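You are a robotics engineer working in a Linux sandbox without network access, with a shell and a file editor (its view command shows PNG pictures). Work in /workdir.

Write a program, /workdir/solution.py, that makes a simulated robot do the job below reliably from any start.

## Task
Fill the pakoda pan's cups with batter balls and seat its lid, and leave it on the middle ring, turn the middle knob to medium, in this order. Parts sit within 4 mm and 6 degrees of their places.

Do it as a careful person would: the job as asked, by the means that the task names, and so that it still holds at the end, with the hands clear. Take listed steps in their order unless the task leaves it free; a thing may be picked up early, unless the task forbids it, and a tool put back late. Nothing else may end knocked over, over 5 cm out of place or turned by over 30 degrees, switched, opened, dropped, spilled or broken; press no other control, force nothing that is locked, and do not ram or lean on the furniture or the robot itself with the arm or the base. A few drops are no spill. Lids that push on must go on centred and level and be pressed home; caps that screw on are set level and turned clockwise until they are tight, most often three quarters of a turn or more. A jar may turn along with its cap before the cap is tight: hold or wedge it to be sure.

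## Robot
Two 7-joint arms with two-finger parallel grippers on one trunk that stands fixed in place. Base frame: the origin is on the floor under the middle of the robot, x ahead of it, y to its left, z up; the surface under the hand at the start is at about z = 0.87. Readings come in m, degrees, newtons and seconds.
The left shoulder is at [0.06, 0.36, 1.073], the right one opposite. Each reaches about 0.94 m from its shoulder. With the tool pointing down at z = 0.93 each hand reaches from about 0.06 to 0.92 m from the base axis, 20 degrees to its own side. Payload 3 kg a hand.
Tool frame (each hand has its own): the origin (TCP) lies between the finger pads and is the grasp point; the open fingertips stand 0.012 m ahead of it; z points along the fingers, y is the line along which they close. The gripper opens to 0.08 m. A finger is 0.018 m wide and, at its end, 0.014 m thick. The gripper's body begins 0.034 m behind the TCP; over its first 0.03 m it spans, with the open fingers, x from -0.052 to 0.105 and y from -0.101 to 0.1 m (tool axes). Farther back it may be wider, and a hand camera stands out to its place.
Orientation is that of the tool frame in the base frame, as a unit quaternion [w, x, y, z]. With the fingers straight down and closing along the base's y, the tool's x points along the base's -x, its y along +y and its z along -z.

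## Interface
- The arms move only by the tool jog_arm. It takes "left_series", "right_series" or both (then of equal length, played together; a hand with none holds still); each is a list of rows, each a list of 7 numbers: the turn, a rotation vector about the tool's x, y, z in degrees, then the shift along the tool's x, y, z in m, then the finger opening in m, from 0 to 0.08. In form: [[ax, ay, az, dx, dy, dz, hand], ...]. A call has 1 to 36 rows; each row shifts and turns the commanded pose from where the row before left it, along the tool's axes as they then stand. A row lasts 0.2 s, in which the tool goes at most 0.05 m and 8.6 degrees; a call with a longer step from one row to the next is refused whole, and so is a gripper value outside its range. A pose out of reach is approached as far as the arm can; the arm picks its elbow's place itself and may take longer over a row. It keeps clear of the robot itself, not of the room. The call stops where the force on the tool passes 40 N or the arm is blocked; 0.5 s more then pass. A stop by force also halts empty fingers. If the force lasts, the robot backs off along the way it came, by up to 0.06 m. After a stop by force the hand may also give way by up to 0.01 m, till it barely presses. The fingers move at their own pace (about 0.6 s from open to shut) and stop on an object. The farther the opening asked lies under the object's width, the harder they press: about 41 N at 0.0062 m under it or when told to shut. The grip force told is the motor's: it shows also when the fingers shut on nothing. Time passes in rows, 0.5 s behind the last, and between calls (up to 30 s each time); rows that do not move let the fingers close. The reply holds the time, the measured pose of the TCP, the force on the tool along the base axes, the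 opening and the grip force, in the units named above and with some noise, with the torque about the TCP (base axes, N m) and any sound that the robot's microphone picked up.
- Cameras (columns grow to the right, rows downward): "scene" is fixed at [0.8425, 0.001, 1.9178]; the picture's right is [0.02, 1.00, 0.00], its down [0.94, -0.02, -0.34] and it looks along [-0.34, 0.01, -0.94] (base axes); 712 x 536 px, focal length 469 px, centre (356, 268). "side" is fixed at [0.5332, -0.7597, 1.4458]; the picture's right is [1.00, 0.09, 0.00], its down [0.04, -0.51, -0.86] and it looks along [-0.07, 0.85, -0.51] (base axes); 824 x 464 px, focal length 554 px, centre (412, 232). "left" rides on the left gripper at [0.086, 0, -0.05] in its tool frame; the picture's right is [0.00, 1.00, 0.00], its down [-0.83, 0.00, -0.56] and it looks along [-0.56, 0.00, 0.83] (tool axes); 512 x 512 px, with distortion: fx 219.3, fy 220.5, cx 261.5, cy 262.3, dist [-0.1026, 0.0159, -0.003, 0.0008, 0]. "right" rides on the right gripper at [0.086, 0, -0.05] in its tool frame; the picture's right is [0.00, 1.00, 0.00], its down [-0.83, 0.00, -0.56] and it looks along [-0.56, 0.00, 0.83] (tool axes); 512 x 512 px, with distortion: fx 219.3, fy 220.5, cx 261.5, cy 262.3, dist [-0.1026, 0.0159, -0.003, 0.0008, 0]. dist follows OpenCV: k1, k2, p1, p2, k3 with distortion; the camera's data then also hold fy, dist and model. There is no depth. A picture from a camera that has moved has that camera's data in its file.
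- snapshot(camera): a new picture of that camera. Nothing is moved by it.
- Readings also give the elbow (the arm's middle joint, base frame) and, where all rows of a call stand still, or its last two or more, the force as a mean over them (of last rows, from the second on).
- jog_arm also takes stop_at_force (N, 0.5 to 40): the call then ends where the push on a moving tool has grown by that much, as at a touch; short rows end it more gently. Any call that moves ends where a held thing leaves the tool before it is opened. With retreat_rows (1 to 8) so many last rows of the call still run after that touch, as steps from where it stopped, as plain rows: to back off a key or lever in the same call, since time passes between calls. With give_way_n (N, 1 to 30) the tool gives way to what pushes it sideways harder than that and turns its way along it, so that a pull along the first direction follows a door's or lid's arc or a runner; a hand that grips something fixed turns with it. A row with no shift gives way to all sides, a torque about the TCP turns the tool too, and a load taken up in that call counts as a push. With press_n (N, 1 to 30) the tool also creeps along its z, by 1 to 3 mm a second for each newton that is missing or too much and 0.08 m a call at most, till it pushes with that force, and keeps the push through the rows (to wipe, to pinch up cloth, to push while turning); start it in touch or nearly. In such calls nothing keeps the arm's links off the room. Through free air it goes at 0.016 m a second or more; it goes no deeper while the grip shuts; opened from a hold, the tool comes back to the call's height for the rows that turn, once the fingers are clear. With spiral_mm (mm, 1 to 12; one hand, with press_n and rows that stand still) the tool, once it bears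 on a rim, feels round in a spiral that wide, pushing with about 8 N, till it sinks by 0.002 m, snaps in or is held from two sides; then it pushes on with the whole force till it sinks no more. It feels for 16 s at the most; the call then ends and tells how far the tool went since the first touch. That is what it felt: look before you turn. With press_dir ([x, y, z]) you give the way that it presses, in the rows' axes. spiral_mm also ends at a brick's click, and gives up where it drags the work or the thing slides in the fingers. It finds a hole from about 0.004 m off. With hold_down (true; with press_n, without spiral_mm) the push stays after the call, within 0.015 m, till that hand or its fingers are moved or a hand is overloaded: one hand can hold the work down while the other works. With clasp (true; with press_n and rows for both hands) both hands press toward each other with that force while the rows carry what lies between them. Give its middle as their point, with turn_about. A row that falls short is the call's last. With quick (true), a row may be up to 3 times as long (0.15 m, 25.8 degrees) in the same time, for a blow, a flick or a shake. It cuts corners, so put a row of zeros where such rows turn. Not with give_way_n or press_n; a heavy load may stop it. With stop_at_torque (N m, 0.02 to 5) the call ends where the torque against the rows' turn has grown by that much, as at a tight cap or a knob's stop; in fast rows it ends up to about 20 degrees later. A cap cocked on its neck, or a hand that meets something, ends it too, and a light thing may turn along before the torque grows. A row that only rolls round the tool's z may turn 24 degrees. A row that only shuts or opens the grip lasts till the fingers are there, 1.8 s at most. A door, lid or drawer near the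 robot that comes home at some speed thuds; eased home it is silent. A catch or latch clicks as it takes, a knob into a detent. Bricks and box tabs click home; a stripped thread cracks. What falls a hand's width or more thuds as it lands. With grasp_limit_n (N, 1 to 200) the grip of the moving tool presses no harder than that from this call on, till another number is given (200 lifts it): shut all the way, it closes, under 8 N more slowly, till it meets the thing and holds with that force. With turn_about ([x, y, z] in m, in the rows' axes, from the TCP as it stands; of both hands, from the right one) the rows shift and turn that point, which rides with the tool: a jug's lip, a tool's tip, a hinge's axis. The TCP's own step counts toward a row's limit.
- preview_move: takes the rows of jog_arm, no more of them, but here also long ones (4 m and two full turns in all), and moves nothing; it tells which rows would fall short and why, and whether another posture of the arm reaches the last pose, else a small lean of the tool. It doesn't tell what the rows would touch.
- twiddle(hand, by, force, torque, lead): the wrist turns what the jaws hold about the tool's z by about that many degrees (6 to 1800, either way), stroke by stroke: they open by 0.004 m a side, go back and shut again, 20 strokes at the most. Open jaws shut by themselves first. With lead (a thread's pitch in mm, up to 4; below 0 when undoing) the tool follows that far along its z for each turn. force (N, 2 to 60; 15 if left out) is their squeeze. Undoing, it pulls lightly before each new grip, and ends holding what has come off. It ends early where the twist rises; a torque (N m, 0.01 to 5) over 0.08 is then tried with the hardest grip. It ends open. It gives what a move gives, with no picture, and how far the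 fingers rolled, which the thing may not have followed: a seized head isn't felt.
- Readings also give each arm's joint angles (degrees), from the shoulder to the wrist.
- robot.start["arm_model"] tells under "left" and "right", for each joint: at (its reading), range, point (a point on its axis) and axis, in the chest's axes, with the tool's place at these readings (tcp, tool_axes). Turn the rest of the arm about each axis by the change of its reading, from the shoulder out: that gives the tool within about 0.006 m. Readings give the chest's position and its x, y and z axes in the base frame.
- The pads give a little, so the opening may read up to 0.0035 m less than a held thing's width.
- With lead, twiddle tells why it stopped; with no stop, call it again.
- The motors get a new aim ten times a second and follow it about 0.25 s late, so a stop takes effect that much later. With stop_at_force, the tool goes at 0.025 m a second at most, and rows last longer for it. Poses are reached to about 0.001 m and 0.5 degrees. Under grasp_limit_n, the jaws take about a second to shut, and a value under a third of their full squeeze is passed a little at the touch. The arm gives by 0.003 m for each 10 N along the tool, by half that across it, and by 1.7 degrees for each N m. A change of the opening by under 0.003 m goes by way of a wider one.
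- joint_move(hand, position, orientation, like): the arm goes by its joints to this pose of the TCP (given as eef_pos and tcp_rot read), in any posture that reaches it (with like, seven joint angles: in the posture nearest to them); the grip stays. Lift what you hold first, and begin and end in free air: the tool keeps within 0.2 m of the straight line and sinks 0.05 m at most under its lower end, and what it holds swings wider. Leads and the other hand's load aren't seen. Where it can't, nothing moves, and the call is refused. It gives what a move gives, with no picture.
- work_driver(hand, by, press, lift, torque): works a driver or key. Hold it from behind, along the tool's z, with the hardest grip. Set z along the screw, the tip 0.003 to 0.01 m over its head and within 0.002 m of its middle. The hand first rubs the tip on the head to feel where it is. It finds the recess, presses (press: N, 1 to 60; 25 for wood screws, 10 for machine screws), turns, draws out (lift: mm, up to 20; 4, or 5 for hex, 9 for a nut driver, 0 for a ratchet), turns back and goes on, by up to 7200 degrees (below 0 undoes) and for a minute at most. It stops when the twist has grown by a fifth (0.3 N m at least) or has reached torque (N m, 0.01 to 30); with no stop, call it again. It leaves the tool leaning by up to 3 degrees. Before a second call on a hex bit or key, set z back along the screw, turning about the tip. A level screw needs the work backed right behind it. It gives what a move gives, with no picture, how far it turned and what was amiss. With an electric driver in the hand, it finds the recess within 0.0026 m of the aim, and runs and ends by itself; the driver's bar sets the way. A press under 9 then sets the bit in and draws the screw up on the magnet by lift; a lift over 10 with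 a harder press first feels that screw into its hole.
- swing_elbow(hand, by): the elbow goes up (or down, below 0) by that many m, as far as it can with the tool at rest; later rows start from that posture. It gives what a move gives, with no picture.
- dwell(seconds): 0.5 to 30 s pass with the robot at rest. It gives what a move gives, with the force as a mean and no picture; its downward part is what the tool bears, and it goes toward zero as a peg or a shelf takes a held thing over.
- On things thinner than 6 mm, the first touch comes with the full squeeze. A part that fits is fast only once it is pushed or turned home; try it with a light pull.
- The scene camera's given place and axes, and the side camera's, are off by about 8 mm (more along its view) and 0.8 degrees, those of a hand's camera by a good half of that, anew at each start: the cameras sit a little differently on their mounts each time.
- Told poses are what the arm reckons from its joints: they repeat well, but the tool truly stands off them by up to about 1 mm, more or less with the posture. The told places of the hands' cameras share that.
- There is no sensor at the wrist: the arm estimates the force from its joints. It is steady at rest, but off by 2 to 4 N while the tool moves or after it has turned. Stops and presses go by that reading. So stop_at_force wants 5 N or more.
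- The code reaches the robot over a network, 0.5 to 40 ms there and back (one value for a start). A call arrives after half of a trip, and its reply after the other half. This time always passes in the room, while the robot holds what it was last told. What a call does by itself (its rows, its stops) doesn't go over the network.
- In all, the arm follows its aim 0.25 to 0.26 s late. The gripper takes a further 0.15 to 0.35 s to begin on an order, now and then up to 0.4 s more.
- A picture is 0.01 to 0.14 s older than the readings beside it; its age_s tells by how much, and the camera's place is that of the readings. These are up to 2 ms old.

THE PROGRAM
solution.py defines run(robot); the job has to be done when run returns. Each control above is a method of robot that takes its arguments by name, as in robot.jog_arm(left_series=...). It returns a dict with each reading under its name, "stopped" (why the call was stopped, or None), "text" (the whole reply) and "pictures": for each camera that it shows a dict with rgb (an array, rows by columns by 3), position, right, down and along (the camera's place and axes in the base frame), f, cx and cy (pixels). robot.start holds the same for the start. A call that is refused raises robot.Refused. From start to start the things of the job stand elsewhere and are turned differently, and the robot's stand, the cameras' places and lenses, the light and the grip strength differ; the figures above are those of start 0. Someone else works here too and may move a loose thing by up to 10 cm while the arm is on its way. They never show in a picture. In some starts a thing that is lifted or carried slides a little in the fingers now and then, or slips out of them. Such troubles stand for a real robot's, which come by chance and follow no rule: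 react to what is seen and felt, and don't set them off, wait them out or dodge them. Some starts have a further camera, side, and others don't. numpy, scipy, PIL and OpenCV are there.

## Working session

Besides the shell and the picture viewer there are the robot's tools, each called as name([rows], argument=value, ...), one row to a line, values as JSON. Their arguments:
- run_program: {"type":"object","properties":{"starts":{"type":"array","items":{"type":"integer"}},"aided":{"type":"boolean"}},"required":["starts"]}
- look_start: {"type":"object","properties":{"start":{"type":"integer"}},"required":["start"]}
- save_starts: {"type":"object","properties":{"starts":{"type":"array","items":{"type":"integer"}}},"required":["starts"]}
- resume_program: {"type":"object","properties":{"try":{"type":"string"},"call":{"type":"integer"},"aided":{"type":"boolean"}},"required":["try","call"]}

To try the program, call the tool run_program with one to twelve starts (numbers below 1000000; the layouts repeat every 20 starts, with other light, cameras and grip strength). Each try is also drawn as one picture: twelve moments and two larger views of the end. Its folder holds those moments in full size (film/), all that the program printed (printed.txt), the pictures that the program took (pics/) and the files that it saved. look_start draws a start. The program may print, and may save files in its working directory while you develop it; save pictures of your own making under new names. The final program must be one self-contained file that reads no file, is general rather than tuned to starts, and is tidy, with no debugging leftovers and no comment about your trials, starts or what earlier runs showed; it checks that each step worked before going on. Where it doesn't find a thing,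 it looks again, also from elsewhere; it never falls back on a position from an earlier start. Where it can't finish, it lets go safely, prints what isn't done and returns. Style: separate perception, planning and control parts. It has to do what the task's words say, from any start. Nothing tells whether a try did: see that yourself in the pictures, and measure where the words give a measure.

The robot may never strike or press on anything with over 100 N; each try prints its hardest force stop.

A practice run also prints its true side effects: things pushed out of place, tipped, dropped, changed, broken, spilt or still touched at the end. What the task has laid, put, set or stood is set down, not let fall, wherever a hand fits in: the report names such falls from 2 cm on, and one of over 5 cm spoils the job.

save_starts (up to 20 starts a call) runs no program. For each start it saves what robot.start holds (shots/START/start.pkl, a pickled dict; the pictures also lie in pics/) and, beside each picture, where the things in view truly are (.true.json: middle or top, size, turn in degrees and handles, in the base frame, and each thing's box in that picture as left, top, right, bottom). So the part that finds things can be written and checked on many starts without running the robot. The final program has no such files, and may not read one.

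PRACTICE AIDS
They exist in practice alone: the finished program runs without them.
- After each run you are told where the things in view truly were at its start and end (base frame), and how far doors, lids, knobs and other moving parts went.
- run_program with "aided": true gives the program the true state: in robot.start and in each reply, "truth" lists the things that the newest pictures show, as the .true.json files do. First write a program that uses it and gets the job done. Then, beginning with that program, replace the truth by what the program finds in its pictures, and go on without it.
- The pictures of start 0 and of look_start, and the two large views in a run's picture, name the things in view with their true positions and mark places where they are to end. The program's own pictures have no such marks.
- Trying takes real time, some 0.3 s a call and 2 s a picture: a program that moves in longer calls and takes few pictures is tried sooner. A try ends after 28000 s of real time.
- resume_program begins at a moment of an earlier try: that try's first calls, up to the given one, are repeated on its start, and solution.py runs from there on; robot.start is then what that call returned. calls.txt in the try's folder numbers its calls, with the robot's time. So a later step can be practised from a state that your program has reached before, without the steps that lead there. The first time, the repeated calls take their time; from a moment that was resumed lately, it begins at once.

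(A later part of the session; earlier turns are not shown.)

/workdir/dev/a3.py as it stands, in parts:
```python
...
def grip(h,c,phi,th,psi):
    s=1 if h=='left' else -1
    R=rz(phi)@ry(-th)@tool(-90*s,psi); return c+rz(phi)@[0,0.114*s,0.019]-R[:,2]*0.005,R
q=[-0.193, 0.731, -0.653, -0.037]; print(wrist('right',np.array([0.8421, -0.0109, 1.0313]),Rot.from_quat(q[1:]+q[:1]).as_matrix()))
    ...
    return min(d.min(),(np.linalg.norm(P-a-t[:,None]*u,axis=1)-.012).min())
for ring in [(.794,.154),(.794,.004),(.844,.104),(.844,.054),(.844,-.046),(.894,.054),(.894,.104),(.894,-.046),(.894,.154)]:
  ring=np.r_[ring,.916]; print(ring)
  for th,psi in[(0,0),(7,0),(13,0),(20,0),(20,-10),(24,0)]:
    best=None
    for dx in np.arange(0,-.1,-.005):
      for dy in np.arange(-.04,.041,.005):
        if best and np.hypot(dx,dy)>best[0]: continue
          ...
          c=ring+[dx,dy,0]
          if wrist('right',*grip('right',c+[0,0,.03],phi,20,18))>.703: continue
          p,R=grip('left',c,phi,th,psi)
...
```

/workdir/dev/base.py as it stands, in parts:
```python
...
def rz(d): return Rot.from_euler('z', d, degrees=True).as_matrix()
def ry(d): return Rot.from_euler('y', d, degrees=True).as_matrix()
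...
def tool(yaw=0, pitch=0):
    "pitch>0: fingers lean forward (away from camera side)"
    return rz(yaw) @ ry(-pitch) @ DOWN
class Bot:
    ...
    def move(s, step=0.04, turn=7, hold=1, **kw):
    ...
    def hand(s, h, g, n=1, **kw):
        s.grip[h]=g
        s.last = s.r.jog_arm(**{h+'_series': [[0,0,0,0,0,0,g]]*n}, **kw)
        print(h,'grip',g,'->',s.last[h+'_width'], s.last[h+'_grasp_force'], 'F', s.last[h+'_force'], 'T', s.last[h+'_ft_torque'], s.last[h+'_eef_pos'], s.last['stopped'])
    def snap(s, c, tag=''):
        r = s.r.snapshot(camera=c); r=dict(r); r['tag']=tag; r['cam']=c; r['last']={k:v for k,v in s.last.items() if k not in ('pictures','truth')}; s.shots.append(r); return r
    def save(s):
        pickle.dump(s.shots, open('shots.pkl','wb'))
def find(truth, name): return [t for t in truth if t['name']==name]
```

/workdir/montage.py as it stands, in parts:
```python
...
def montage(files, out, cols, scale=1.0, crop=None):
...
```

View /workdir/v/a.png

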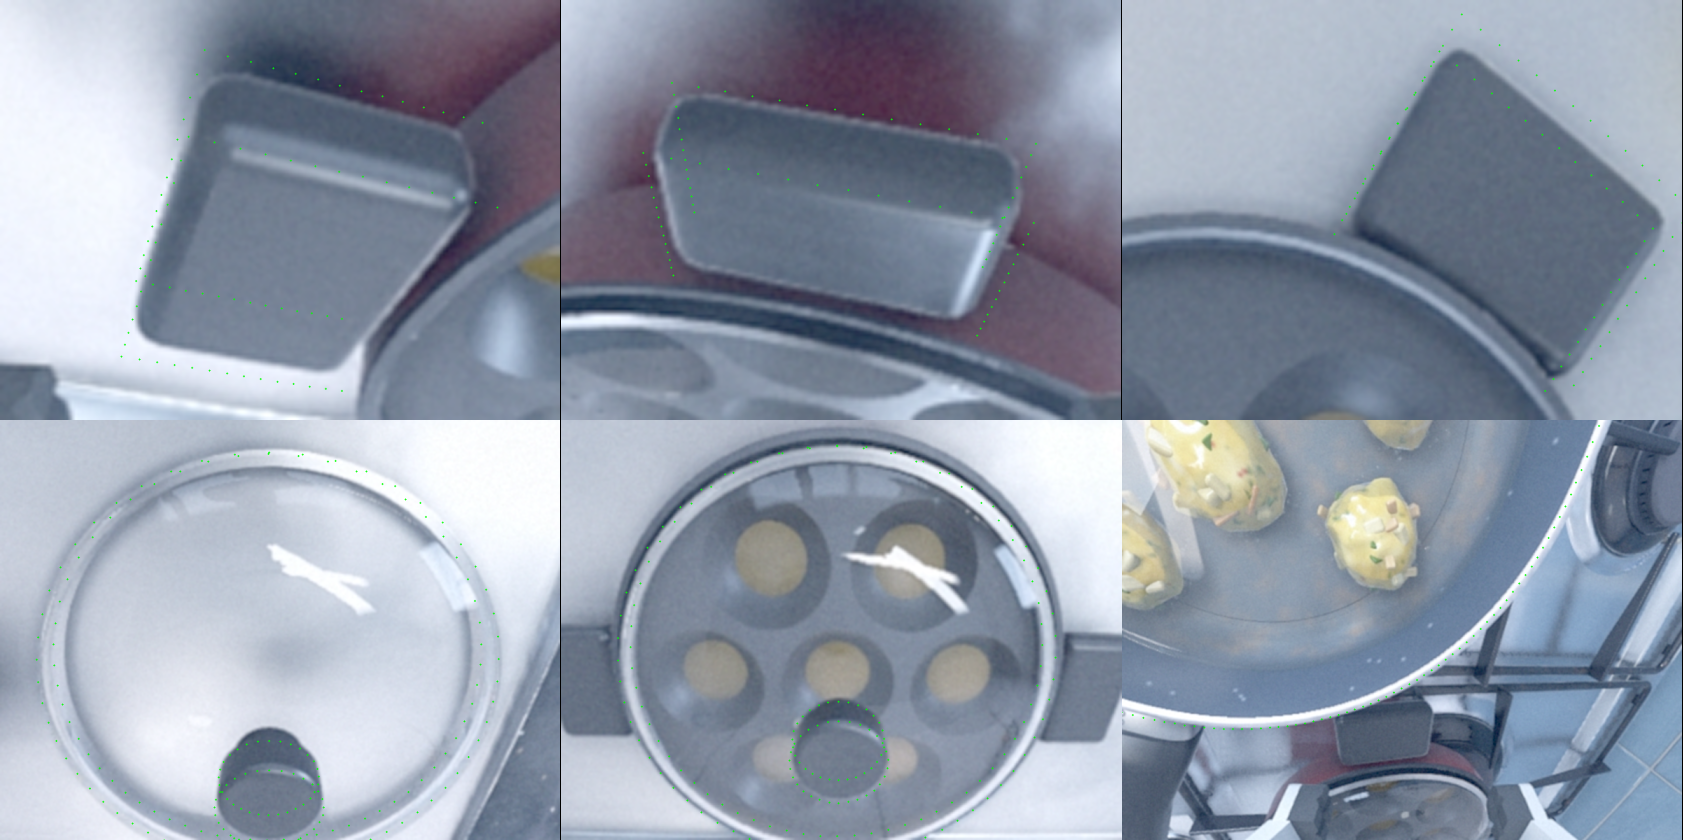

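```bash
cd /workdir; python3 - <<'E'
s=open('dev/a3.py').read()
s=s.replace("rz(phi)@[0,0.114*s,0.019]-R[:,2]*0.005","rz(phi)@[0,0.106 if s>0 else -0.116,0.020]-R[:,2]*0.005")
s=s.replace("[(0,0),(7,0),(13,0),(20,0),(20,-10),(24,0)]","[(-13,0),(-8,0),(0,0),(0,-10),(13,0),(13,-10),(15,-5),(15,-10)]").replace("phi,20,18","phi,13,20").replace(".703",".708").replace("np.arange(-.04,.041,.005)","np.arange(-.08,.041,.005)").replace("np.arange(0,-.1,-.005)","np.arange(0,-.14,-.005)")
s=s.replace("(.794,.154),(.794,.004),","").replace(",(.894,-.046),(.894,.154)","")
open('dev/a3.py','w').write(s)
E
python3 dev/a3.py
```

```text
0.7191885528317201
[0.844 0.104 0.916]
    -13 0 [ 0.0876 -0.045  -0.075  18.      0.0134]
    -8 0 [ 0.0601 -0.06    0.     -9.      0.0141]
    0 0 [ 0.01  -0.01   0.     3.     0.014]
    0 -10 [ 0.015  -0.015   0.      3.      0.0256]
    13 0 [ 0.0201  0.     -0.02   -6.      0.0133]
    13 -10 [0.     0.     0.     0.     0.0179]
    15 -5 [ 0.005   0.     -0.005   0.      0.0143]
    15 -10 [0.     0.     0.     0.     0.0161]
[0.844 0.054 0.916]
    -13 0 [ 0.1002 -0.06   -0.08   18.      0.0158]
    -8 0 [ 0.0808 -0.04   -0.07   18.      0.0128]
    0 0 [ 0.0112 -0.01    0.005   6.      0.014 ]
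    0 -10 [ 0.0225 -0.02    0.01    9.      0.0166]
    13 0 [ 0.0201  0.     -0.02   -6.      0.0133]
    13 -10 [0.     0.     0.     0.     0.0179]
    15 -5 [0.     0.     0.     3.     0.0132]
    15 -10 [0.     0.     0.     0.     0.0161]
[ 0.844 -0.046  0.916]
    -13 0 None
    -8 0 None
    0 0 None
    0 -10 None
    13 0 [ 0.062  -0.015  -0.06   18.      0.0136]
    13 -10 [ 0.0206 -0.02    0.005   0.      0.0123]
    15 -5 [0.0001 0.     0.     9.     0.0132]
    15 -10 [ 0.0142 -0.01    0.01    3.      0.0129]
[0.894 0.054 0.916]
    -13 0 None
    -8 0 None
    0 0 None
    0 -10 None
    13 0 [ 0.0851 -0.04   -0.075   6.      0.0132]
    13 -10 [  0.0572  -0.055   -0.015  -15.       0.0123]
    15 -5 [ 0.0404 -0.035  -0.02   -6.      0.0122]
    15 -10 [  0.0476  -0.045   -0.015  -12.       0.0127]
[0.894 0.104 0.916]
    -13 0 [ 0.1613 -0.14   -0.08   -3.      0.0128]
    -8 0 None
    0 0 None
    0 -10 None
    13 0 [  0.0642  -0.05    -0.04   -15.       0.0123]
    13 -10 [ 0.0317 -0.03   -0.01   -6.      0.0169]
    15 -5 [ 0.0336 -0.03   -0.015  -6.      0.0138]
    15 -10 [ 0.0317 -0.03   -0.01   -6.      0.0143]
```

```bash
cd /workdir; cat > dev/e4.py <<'E'
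def run(robot):
    b = Bot(robot)
    T = robot.start['truth']
    P = find(T,'pakoda pan')[0]; pan = np.array(P['centre']); lid = np.array(find(T,'glass lid')[0]['centre'])
    knob = np.array(find(T,'middle knob')[0]['centre']); ring = np.array(find(T,'middle ring')[0]['top'])
    def show(n):
        for t in find(b.last['truth'], n): print('    ', n, t['centre'], t.get('yaw'), t.get('tilt'), t.get('foot_top_z'), t.get('now'))
        return find(b.last['truth'], n)
    def look(h, target, dist, yaw, pitch, tag):
        R = tool(yaw, pitch); cam = target - R@np.array([-0.45,0,0.893])*dist
        b.move(**{h:(cam - R@np.array([0.086,0,-0.05]), R)},hold=2)
        return b.snap(h, tag)
    b.quiet=True
    b.move(left=(np.array([0.45,0.3,1.2]), tool(0,-15)),right=(np.array([0.45,-0.2,1.2]), tool(0,-15))); b.snap('right','survey'); b.snap('left','survey')
    b.move(left=(np.array([0.45,0.5,1.2]), tool(0,-15)))
    for yaw,pitch,d in [(-45,-5,0.19),(20,-34,0.18),(120,-10,0.18)]:
        look('right', pan, d, yaw, pitch,'cal')
    b.move(right=(pan+[0,0,0.2], tool(60)))
    b.move(right=(knob+[0.02,0,0.15], tool(0,-10)),hold=2); b.snap('right','panel')
    b.move(right=(ring+[-0.1,-0.13,0.15], tool(40,10)),hold=2); b.snap('right','ring')
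    b.move(right=(np.array([0.45,-0.35,1.15]), tool(),0.08))
    for yaw,pitch,d in [(45,-5,0.19),(-20,-34,0.18),(-120,-10,0.18)]:
        look('left', pan, d, yaw, pitch,'cal')
    b.move(left=(pan+[0,0,0.2], tool(-60)))
    b.move(left=(ring+[-0.05,0.02,0.15], tool(-20,10)),hold=2); b.snap('left','ring')
    b.move(left=(ring+[-0.05,0.15,0.15], tool(-70,0)),hold=2); b.snap('left','ring')
    b.move(left=(ring+[-0.05,0.12,0.08], tool(-70,10)),hold=2); b.snap('left','flame0')
    b.move(right=(knob+[0,0,0.1],tool(-65),0.046)); p=knob+[0,0,0.008]
    b.move(right=(p,tool(-65)),step=0.02,hold=2); b.hand('right',0,grasp_limit_n=15)
    for a in (45,90,100,105,110,115,125,135,140,145,150,158,0):
        b.move(right=(p,tool(-65+a)),turn=6); show('middle knob'); b.snap('left','flame%d'%a)
    b.hand('right',0.046,grasp_limit_n=200); b.move(right=(knob+[0,0,0.15],tool(-65)))
    b.move(right=(np.array([0.45,-0.35,1.15]), tool(),0.08))
    R=tool()
    b.move(left=(lid+[0,0,0.15],R,0.06))
    b.move(left=(lid+[0,0,0.06],R,0.06),hold=2); 
    b.snap('left','lid'); b.hand('left',0.06); lid=np.array(show('glass lid')[0]['centre'])
    b.move(left=(lid+[0,0,0.06],R,0.06),hold=2)
    b.move(left=(lid+[0,0,0.024],R),step=0.02,hold=4)
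    b.hand('left',0.0)
    b.move(left=(lid+[0,0,0.07],R),step=0.02,hold=4)
    b.move(left=(np.r_[pan[:2],0.975],R),hold=4)
    b.move(left=(np.r_[pan[:2],0.94],R),step=0.002,stop_at_force=6); show('glass lid')
    b.hand('left',0.06)
    b.move(left=(np.r_[pan[:2],1.03],R),hold=2); b.snap('left','lidon'); b.hand('left',0.06); P=show('pakoda pan')[0]
    def grips(c, phi, up=0, th=13):
        o={}
        for h,s,psi,r in (('left',1,-10,0.107),('right',-1,20,0.115)):
            R=rz(phi)@ry(-th)@tool(-90*s,psi)
            o[h]=(c+rz(phi)@[0,r*s,0.020]-R[:,2]*0.005+[0,0,up],R)
        return o
    c=np.r_[P['centre'][:2],0.874]; phi=(P['yaw']+180)%180-90
    b.grip={'left':0.062,'right':0.062}; b.quiet=False
    b.move(left=grips(c,phi,0.12)['left']); b.move(**grips(c,phi,0.12)); b.move(**grips(c,phi,0.03),hold=2)
    b.move(**grips(c,phi,0),step=0.003,stop_at_force=8,hold=4)
    b.grip={'left':0,'right':0}
    b.move(**grips(c,phi,0),hold=8); show('pakoda pan')
    b.move(**grips(c,phi,0.13),step=0.02,hold=5); show('pakoda pan')
    e=ring+[-0.055,-0.015,0]
    b.move(**grips(e,-15,0.088),step=0.02,hold=5); show('pakoda pan'); b.snap('scene')
    b.move(**grips(e,-15,0.012),step=0.015,hold=5); show('pakoda pan'); show('frying pan')
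    b.move(**grips(e,-15,0),step=0.002,hold=5); show('pakoda pan'); show('frying pan');b.snap('left','held'); b.snap('right','held')
    b.hand('left',0.062)
    b.move(left=grips(e,-15,0.12)['left'],step=0.015,hold=2); show('pakoda pan'); b.snap('left','watch')
    for f in (0.2,0.4,0.6,0.8,1):
        b.move(right=grips(e+(ring-e)*f,-15-20*f)['right'],step=0.002,hold=4); print(e+(ring-e)*f,-105-20*f); show('pakoda pan')
    b.snap('left','watch')
    b.hand('right',0.062)
    b.move(right=grips(ring,-35,0.08)['right'],step=0.015,hold=2); show('pakoda pan'); show('glass lid'); b.snap('left','end'); b.snap('right','end')
    b.save()
E
cat dev/base.py dev/e4.py > solution.py
```

```text
(no output)
```

run_program(starts=[1], aided=true)

```text
start 1: the program ran to its end; ended at 149 s after 100 calls; force stops 1, the hardest at 40 N; side effects: none; picture: runs/007_start1/film.png
truly, at the start (base frame, m): middle ring top [0.894, 0.054, 0.916], turned -90.0 degrees; pakoda pan middle [0.461, 0.067, 0.888], turned -90.0 degrees; batter ball middle [0.426, -0.119, 0.888], turned -90.0 degrees; batter ball middle [0.352, -0.331, 0.884], turned -125.0 degrees; batter ball middle [0.53, -0.272, 0.888], turned 5.0 degrees; batter ball middle [0.411, -0.257, 0.888], turned -88.0 degrees; batter ball middle [0.456, -0.34, 0.884], turned 28.0 degrees; batter ball middle [0.552, -0.127, 0.888], turned 130.0 degrees; batter ball middle [0.464, -0.198, 0.888], turned -74.0 degrees; glass lid middle [0.459, 0.322, 0.904], turned -90.0 degrees; middle knob middle [0.638, -0.156, 0.904], turned to 0.0 degrees (shut 0.0, open 160.0); pakoda middle [0.748, 0.248, 0.933], turned 43.0 degrees; pakoda middle [0.738, 0.294, 0.933], turned 82.0 degrees; frying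 pan middle [0.754, 0.224, 0.948], turned -114.0 degrees; pakoda middle [0.784, 0.276, 0.932], turned 129.0 degrees; front right knob middle [0.638, -0.312, 0.904], turned to 0.0 degrees (shut 0.0, open 160.0)
truly, at the end (base frame, m): middle ring top [0.894, 0.054, 0.916], turned -90.0 degrees; pakoda pan middle [0.894, 0.055, 0.93], turned -125.0 degrees; batter ball middle [0.426, -0.119, 0.888], turned -90.0 degrees; batter ball middle [0.352, -0.331, 0.884], turned -125.0 degrees; batter ball middle [0.53, -0.272, 0.888], turned 5.0 degrees; batter ball middle [0.411, -0.257, 0.888], turned -88.0 degrees; batter ball middle [0.456, -0.34, 0.884], turned 28.0 degrees; batter ball middle [0.552, -0.127, 0.888], turned 130.0 degrees; batter ball middle [0.464, -0.198, 0.888], turned -74.0 degrees; glass lid middle [0.459, 0.322, 0.904], turned -90.0 degrees; middle knob middle [0.638, -0.156, 0.904], turned to -0.0 degrees (shut 0.0, open 160.0); wok burner cap middle [0.894, 0.054, 0.905], turned -90.0 degrees; pakoda middle [0.834, 0.26, 0.932], turned -42.0 degrees; middle pan support middle [0.907, 0.053, 0.903], turned -90.0 degrees; wok burner crown middle [0.894, 0.054, 0.894], turned -90.0 degrees; frying pan middle [0.754, 0.224, 0.948], turned -114.0 degrees
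truly, parts that move: middle knob turns from 0 (shut) to 160 (open) degrees: 0 at the start, 0 to 157 on the way, -0 at the end; front right knob turns from 0 (shut) to 160 (open) degrees: 0 at the start, 0 to 0 on the way, 0 at the end; back right knob turns from 0 (shut) to 160 (open) degrees: 0 at the start, 0 to 0 on the way, 0 at the end; back left knob turns from 0 (shut) to 160 (open) degrees: 0 at the start, 0 to 0 on the way, 0 at the end; front left knob turns from 0 (shut) to 160 (open) degrees: 160 at the start, 160 to 160 on the way, 160 at the end
.0536 28.9 t 127.4
right at [ 0.8082 -0.0731  0.9519] err [ 0.4  0.4 -0.7] [ 0.3  0.4 -0.1] F [-0.6, -1.5, -0.1] T [-0.12, -0.1, -0.28] w 0.0536 28.9 t 127.4
     pakoda pan [0.84, 0.039, 0.94] -105.0 1 [0.923, 0.957] None
left at [0.8659 0.1419 0.9417] err [0.5 0.1 0.9] [-0.7 -0.2 -0.2] F [3.3, 2.4, 2.6] T [0.21, 0.58, -0.21] w 0.0536 29.0 t 130.3
right at [ 0.8084 -0.0725  0.9419] err [0.6 1.  1.3] [ 0.7  0.6 -0.1] F [1.4, -1.5, 5.1] T [0.01, 0.45, -0.1] w 0.0536 28.7 t 130.3
     pakoda pan [0.84, 0.039, 0.931] -105.0 0 [0.915, 0.946] None
left grip 0.062 -> 0.0625 0.0 F [0.5, -0.1, -1.5] T [0.07, 0.04, -0.18] [0.866, 0.1422, 0.9416] None
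EXTRA {'left hand out of reach, approached as far as the arm can': 'row 9 (row 9: the arm is stretched; short by 0.014 m and 0.0 degrees)'}
left at [0.8643 0.1429 1.0461] err [ -1.1   1.1 -14.7] [-0.  -0.1 -0.2] F [0.8, -1.3, -2.4] T [0.15, 0.03, -0.12] w 0.0625 0.1 t 134.4
     pakoda pan [0.839, 0.039, 0.931] -105.0 0 [0.916, 0.945] None
right at [ 0.8108 -0.0675  0.9412] err [-0.2  0.5  0.6] [ 1.1  0.4 -0.1] F [-2.1, -1.5, 3.6] T [-0.16, 0.07, -0.04] w 0.0536 29.4 t 136.5
[0.85  0.042 0.916] -109.0
     pakoda pan [0.85, 0.042, 0.93] -109.0 0 [0.916, 0.945] None
right at [ 0.8143 -0.0612  0.9411] err [-0.1  0.8  0.5] [ 1.   0.1 -0. ] F [-2.0, -0.1, 2.8] T [-0.15, 0.51, 0.17] w 0.0536 28.9 t 138.9
[0.861 0.045 0.916] -113.0
     pakoda pan [0.86, 0.046, 0.931] -112.0 0 [0.916, 0.945] None
right at [ 0.8177 -0.0543  0.9413] err [-0.4  1.2  0.7] [0.9 0.1 0. ] F [-2.4, -0.6, 2.0] T [0.22, 0.34, 0.16] w 0.0536 29.1 t 141.0
[0.872 0.048 0.916] -117.0
     pakoda pan [0.871, 0.049, 0.93] -116.0 0 [0.916, 0.945] None
right at [ 0.8215 -0.0475  0.9409] err [-0.5  1.   0.3] [ 0.8  0.2 -0.2] F [0.4, -0.3, 1.0] T [-0.11, 0.31, 0.02] w 0.0536 29.1 t 143.3
[0.883 0.051 0.916] -121.0
     pakoda pan [0.882, 0.052, 0.93] -121.0 0 [0.916, 0.945] None
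right at [ 0.826  -0.0405  0.9409] err [-0.2  0.5  0.3] [ 0.8  0.3 -0.1] F [-0.1, -0.1, 2.2] T [0.11, 0.52, 0.04] w 0.0536 29.1 t 145.7
[0.894 0.054 0.916] -125
     pakoda pan [0.893, 0.055, 0.93] -124.0 0 [0.916, 0.945] None
right grip 0.062 -> 0.0616 0.0 F [0.6, 2.3, 1.7] T [-0.28, 0.17, 0.01] [0.8268, -0.0401, 0.9392] None
right at [ 0.8266 -0.0406  1.0195] err [ 0.4  0.4 -1.1] [ 0.1  0.3 -0.1] F [2.0, 0.4, 2.3] T [0.02, 0.23, 0.02] w 0.0616 0.2 t 149.3
     pakoda pan [0.894, 0.055, 0.93] -125.0 0 [0.916, 0.945] None
     glass lid [0.459, 0.322, 0.904] -90.0 0 [0.874, 0.934] None
```

```bash
cd /workdir; head -n 44 runs/007_start1/printed.txt | cut -c1-190| sed -E 's/ +/ /g'; cat > dev/a5.py <<'E'
import sys; sys.path[:0]=['dev','.']
from cam import *; from montage import montage
S=pickle.load(open('runs/007_start1/shots.pkl','rb'))
def im(s,crop=None):
    i=np.ascontiguousarray(s['pictures'][s['cam']]['rgb'][...,::-1])
    if crop: i=i[crop[1]:crop[3],crop[0]:crop[2]].copy()
    return cv2.putText(i,s['tag'],(5,20),0,0.7,(0,0,255),2)
montage([im(s,(50,120,330,340)) for s in S if s['tag'].startswith('flame')],'v/a.png',5,1.1)
montage([im(s) for s in S if s['tag'] in('survey','panel','ring','lid','lidon','watch','end')],'v/b.png',4,0.75)
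E
python3 dev/a5.py
```

```text
EXTRA {'left hand out of reach, approached as far as the arm can': 'row 10 (row 10: the arm is stretched; short by 0.019 m and 2.0 degrees)'}
EXTRA {'left hand out of reach, approached as far as the arm can': 'row 5 (row 5: the arm is stretched; short by 0.008 m and 3.0 degrees)'}
right grip 0 -> 0.0329 14.7 F [0.0, 2.8, -0.1] T [-0.13, 0.23, 0.4] [0.6377, -0.1556, 0.9116] None
 middle knob [0.638, -0.156, 0.904] None None None 44.7
 middle knob [0.638, -0.156, 0.904] None None None 89.7
 middle knob [0.638, -0.156, 0.904] None None None 99.2
 middle knob [0.638, -0.156, 0.904] None None None 104.2
 middle knob [0.638, -0.156, 0.904] None None None 109.4
 middle knob [0.638, -0.156, 0.904] None None None 114.2
 middle knob [0.638, -0.156, 0.904] None None None 124.3
 middle knob [0.638, -0.156, 0.904] None None None 134.3
 middle knob [0.638, -0.156, 0.904] None None None 139.2
 middle knob [0.638, -0.156, 0.904] None None None 144.1
 middle knob [0.638, -0.156, 0.904] None None None 149.0
 middle knob [0.638, -0.156, 0.904] None None None 157.0
 middle knob [0.638, -0.156, 0.904] None None None -0.0
right grip 0.046 -> 0.0458 0.1 F [0.8, 1.0, -0.6] T [0.17, 0.14, 0.19] [0.6376, -0.1557, 0.9115] None
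left grip 0.06 -> 0.06 0.1 F [0.1, 1.4, 0.5] T [-0.23, 0.08, 0.15] [0.4307, 0.1218, 0.9417] None
 glass lid [0.459, 0.322, 0.904] -90.0 0 [0.874, 0.934] None
STOPPED stopped in row 3 (left hand): the force on the tool passed its limit at 40 N (the readings are from after the stop); the commanded pose is now the measured one
left grip 0.0 -> 0.0 23.0 F [-0.8, 2.1, -0.3] T [-0.28, -0.23, 0.12] [0.4329, 0.1206, 0.9176] None
 glass lid [0.459, 0.322, 0.904] -90.0 0 [0.874, 0.934] None
left grip 0.06 -> 0.0604 0.0 F [-0.8, -0.6, 0.4] T [-0.01, 0.05, 0.09] [0.4614, 0.0674, 0.9403] None
left grip 0.06 -> 0.0604 0.1 F [-1.1, 1.1, -0.5] T [-0.05, -0.07, 0.0] [0.4611, 0.0673, 1.0297] None
 pakoda pan [0.461, 0.066, 0.888] -90.0 0 [0.874, 0.903] None
left at [0.4598 0.1727 1.0188] err [-0.1 0.6 0. ] [ 0.1 -0.2 -0.1] F [-1.0, 0.1, -0.3] T [0.15, -0.03, -0.13] w 0.0625 0.1 t 104.6
left at [0.46 0.1725 1.0186] err [ 0.1 0.4 -0.2] [ 0. -0.1 -0. ] F [-0.6, 0.9, -0.8] T [0.13, -0.05, -0.2] w 0.0625 0.0 t 108.1
right at [ 0.4597 -0.0498 1.0187] err [-0.2 0.9 0.1] [ 0.2 0.1 -0. ] F [-3.4, -4.8, 0.5] T [0.19, -0.69, -0.08] w 0.0617 0.0 t 108.1
left at [0.46 0.172 0.9284] err [ 0.1 -0.1 -0.4] [ 0. -0.3 -0. ] F [-0.9, -0.1, -0.4] T [0.13, -0.12, 0.03] w 0.0625 0.1 t 109.7
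right at [ 0.4594 -0.0498 0.9287] err [-0.5 0.9 0.1] [ 0.1 0. -0. ] F [-2.5, -3.5, -2.2] T [0.32, -0.52, 0.03] w 0.0617 0.1 t 109.7
left at [0.4597 0.172 0.8992] err [-0.2 -0.1 0.4] [ 0. -0.1 -0. ] F [0.3, -0.8, -0.6] T [0.15, 0.11, -0.09] w 0.0625 0.0 t 113.2
right at [ 0.4594 -0.0499 0.8995] err [-0.5 0.8 0.9] [ 0.1 0. -0. ] F [0.8, 1.9, 3.2] T [-0.27, 0.09, 0.03] w 0.0617 0.0 t 113.2
left at [0.4597 0.1719 0.8993] err [-0.2 -0.2 0.5] [-0.1 -0.1 -0.1] F [0.6, 0.0, -0.3] T [0.1, 0.0, -0.02] w 0.0536 28.4 t 115.9
right at [ 0.4596 -0.0501 0.8993] err [-0.3 0.6 0.7] [ 0.3 0.1 -0.2] F [1.9, -0.3, 4.3] T [-0.08, 0.62, 0.22] w 0.0536 29.1 t 115.9
 pakoda pan [0.461, 0.066, 0.888] -90.0 0 [0.874, 0.903] None
left at [0.4607 0.1718 1.0278] err [ 0.8 -0.3 -1. ] [ 0.1 0.2 -0.1] F [-0.3, -0.4, -4.0] T [0.01, -0.03, -0.25] w 0.0536 28.3 t 118.9
right at [ 0.4601 -0.0505 1.0287] err [0.2 0.2 0.1] [ 0.2 -0.1 -0.2] F [0.1, 0.8, -1.2] T [-0.51, -0.09, -0.17] w 0.0536 29.0 t 118.9
 pakoda pan [0.462, 0.066, 1.018] -90.0 0 [1.002, 1.033] None
left at [0.8659 0.1416 1.0268] err [ 0.5 -0.2 -2. ] [-0.2 0.2 -0.2] F [0.4, -0.3, -3.7] T [0.05, 0.21, -0.21] w 0.0536 29.2 t 124.6
right at [ 0.8081 -0.0731 1.0275] err [ 0.3 0.4 -1.1] [0.1 0.3 0. ] F [0.2, 0.7, -2.0] T [-0.2, -0.14, -0.03] w 0.0536 28.4 t 124.6
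 pakoda pan [0.84, 0.039, 1.016] -105.0 1 [1.0, 1.032] None
left at [0.8664 0.1412 0.9503] err [ 1. -0.6 -2.5] [-0.1 0.1 -0.3] F [1.9, 1.7, -4.3] T [-0.08, 0.29, -0.36] w 0.0536 28.9 t 127.4
right at [ 0.8082 -0.0731 0.9519] err [ 0.4 0.4 -0.7] [ 0.3 0.4 -0.1] F [-0.6, -1.5, -0.1] T [-0.12, -0.1, -0.28] w 0.0536 28.9 t 127.4
 pakoda pan [0.84, 0.039, 0.94] -105.0 1 [0.923, 0.957] None
```

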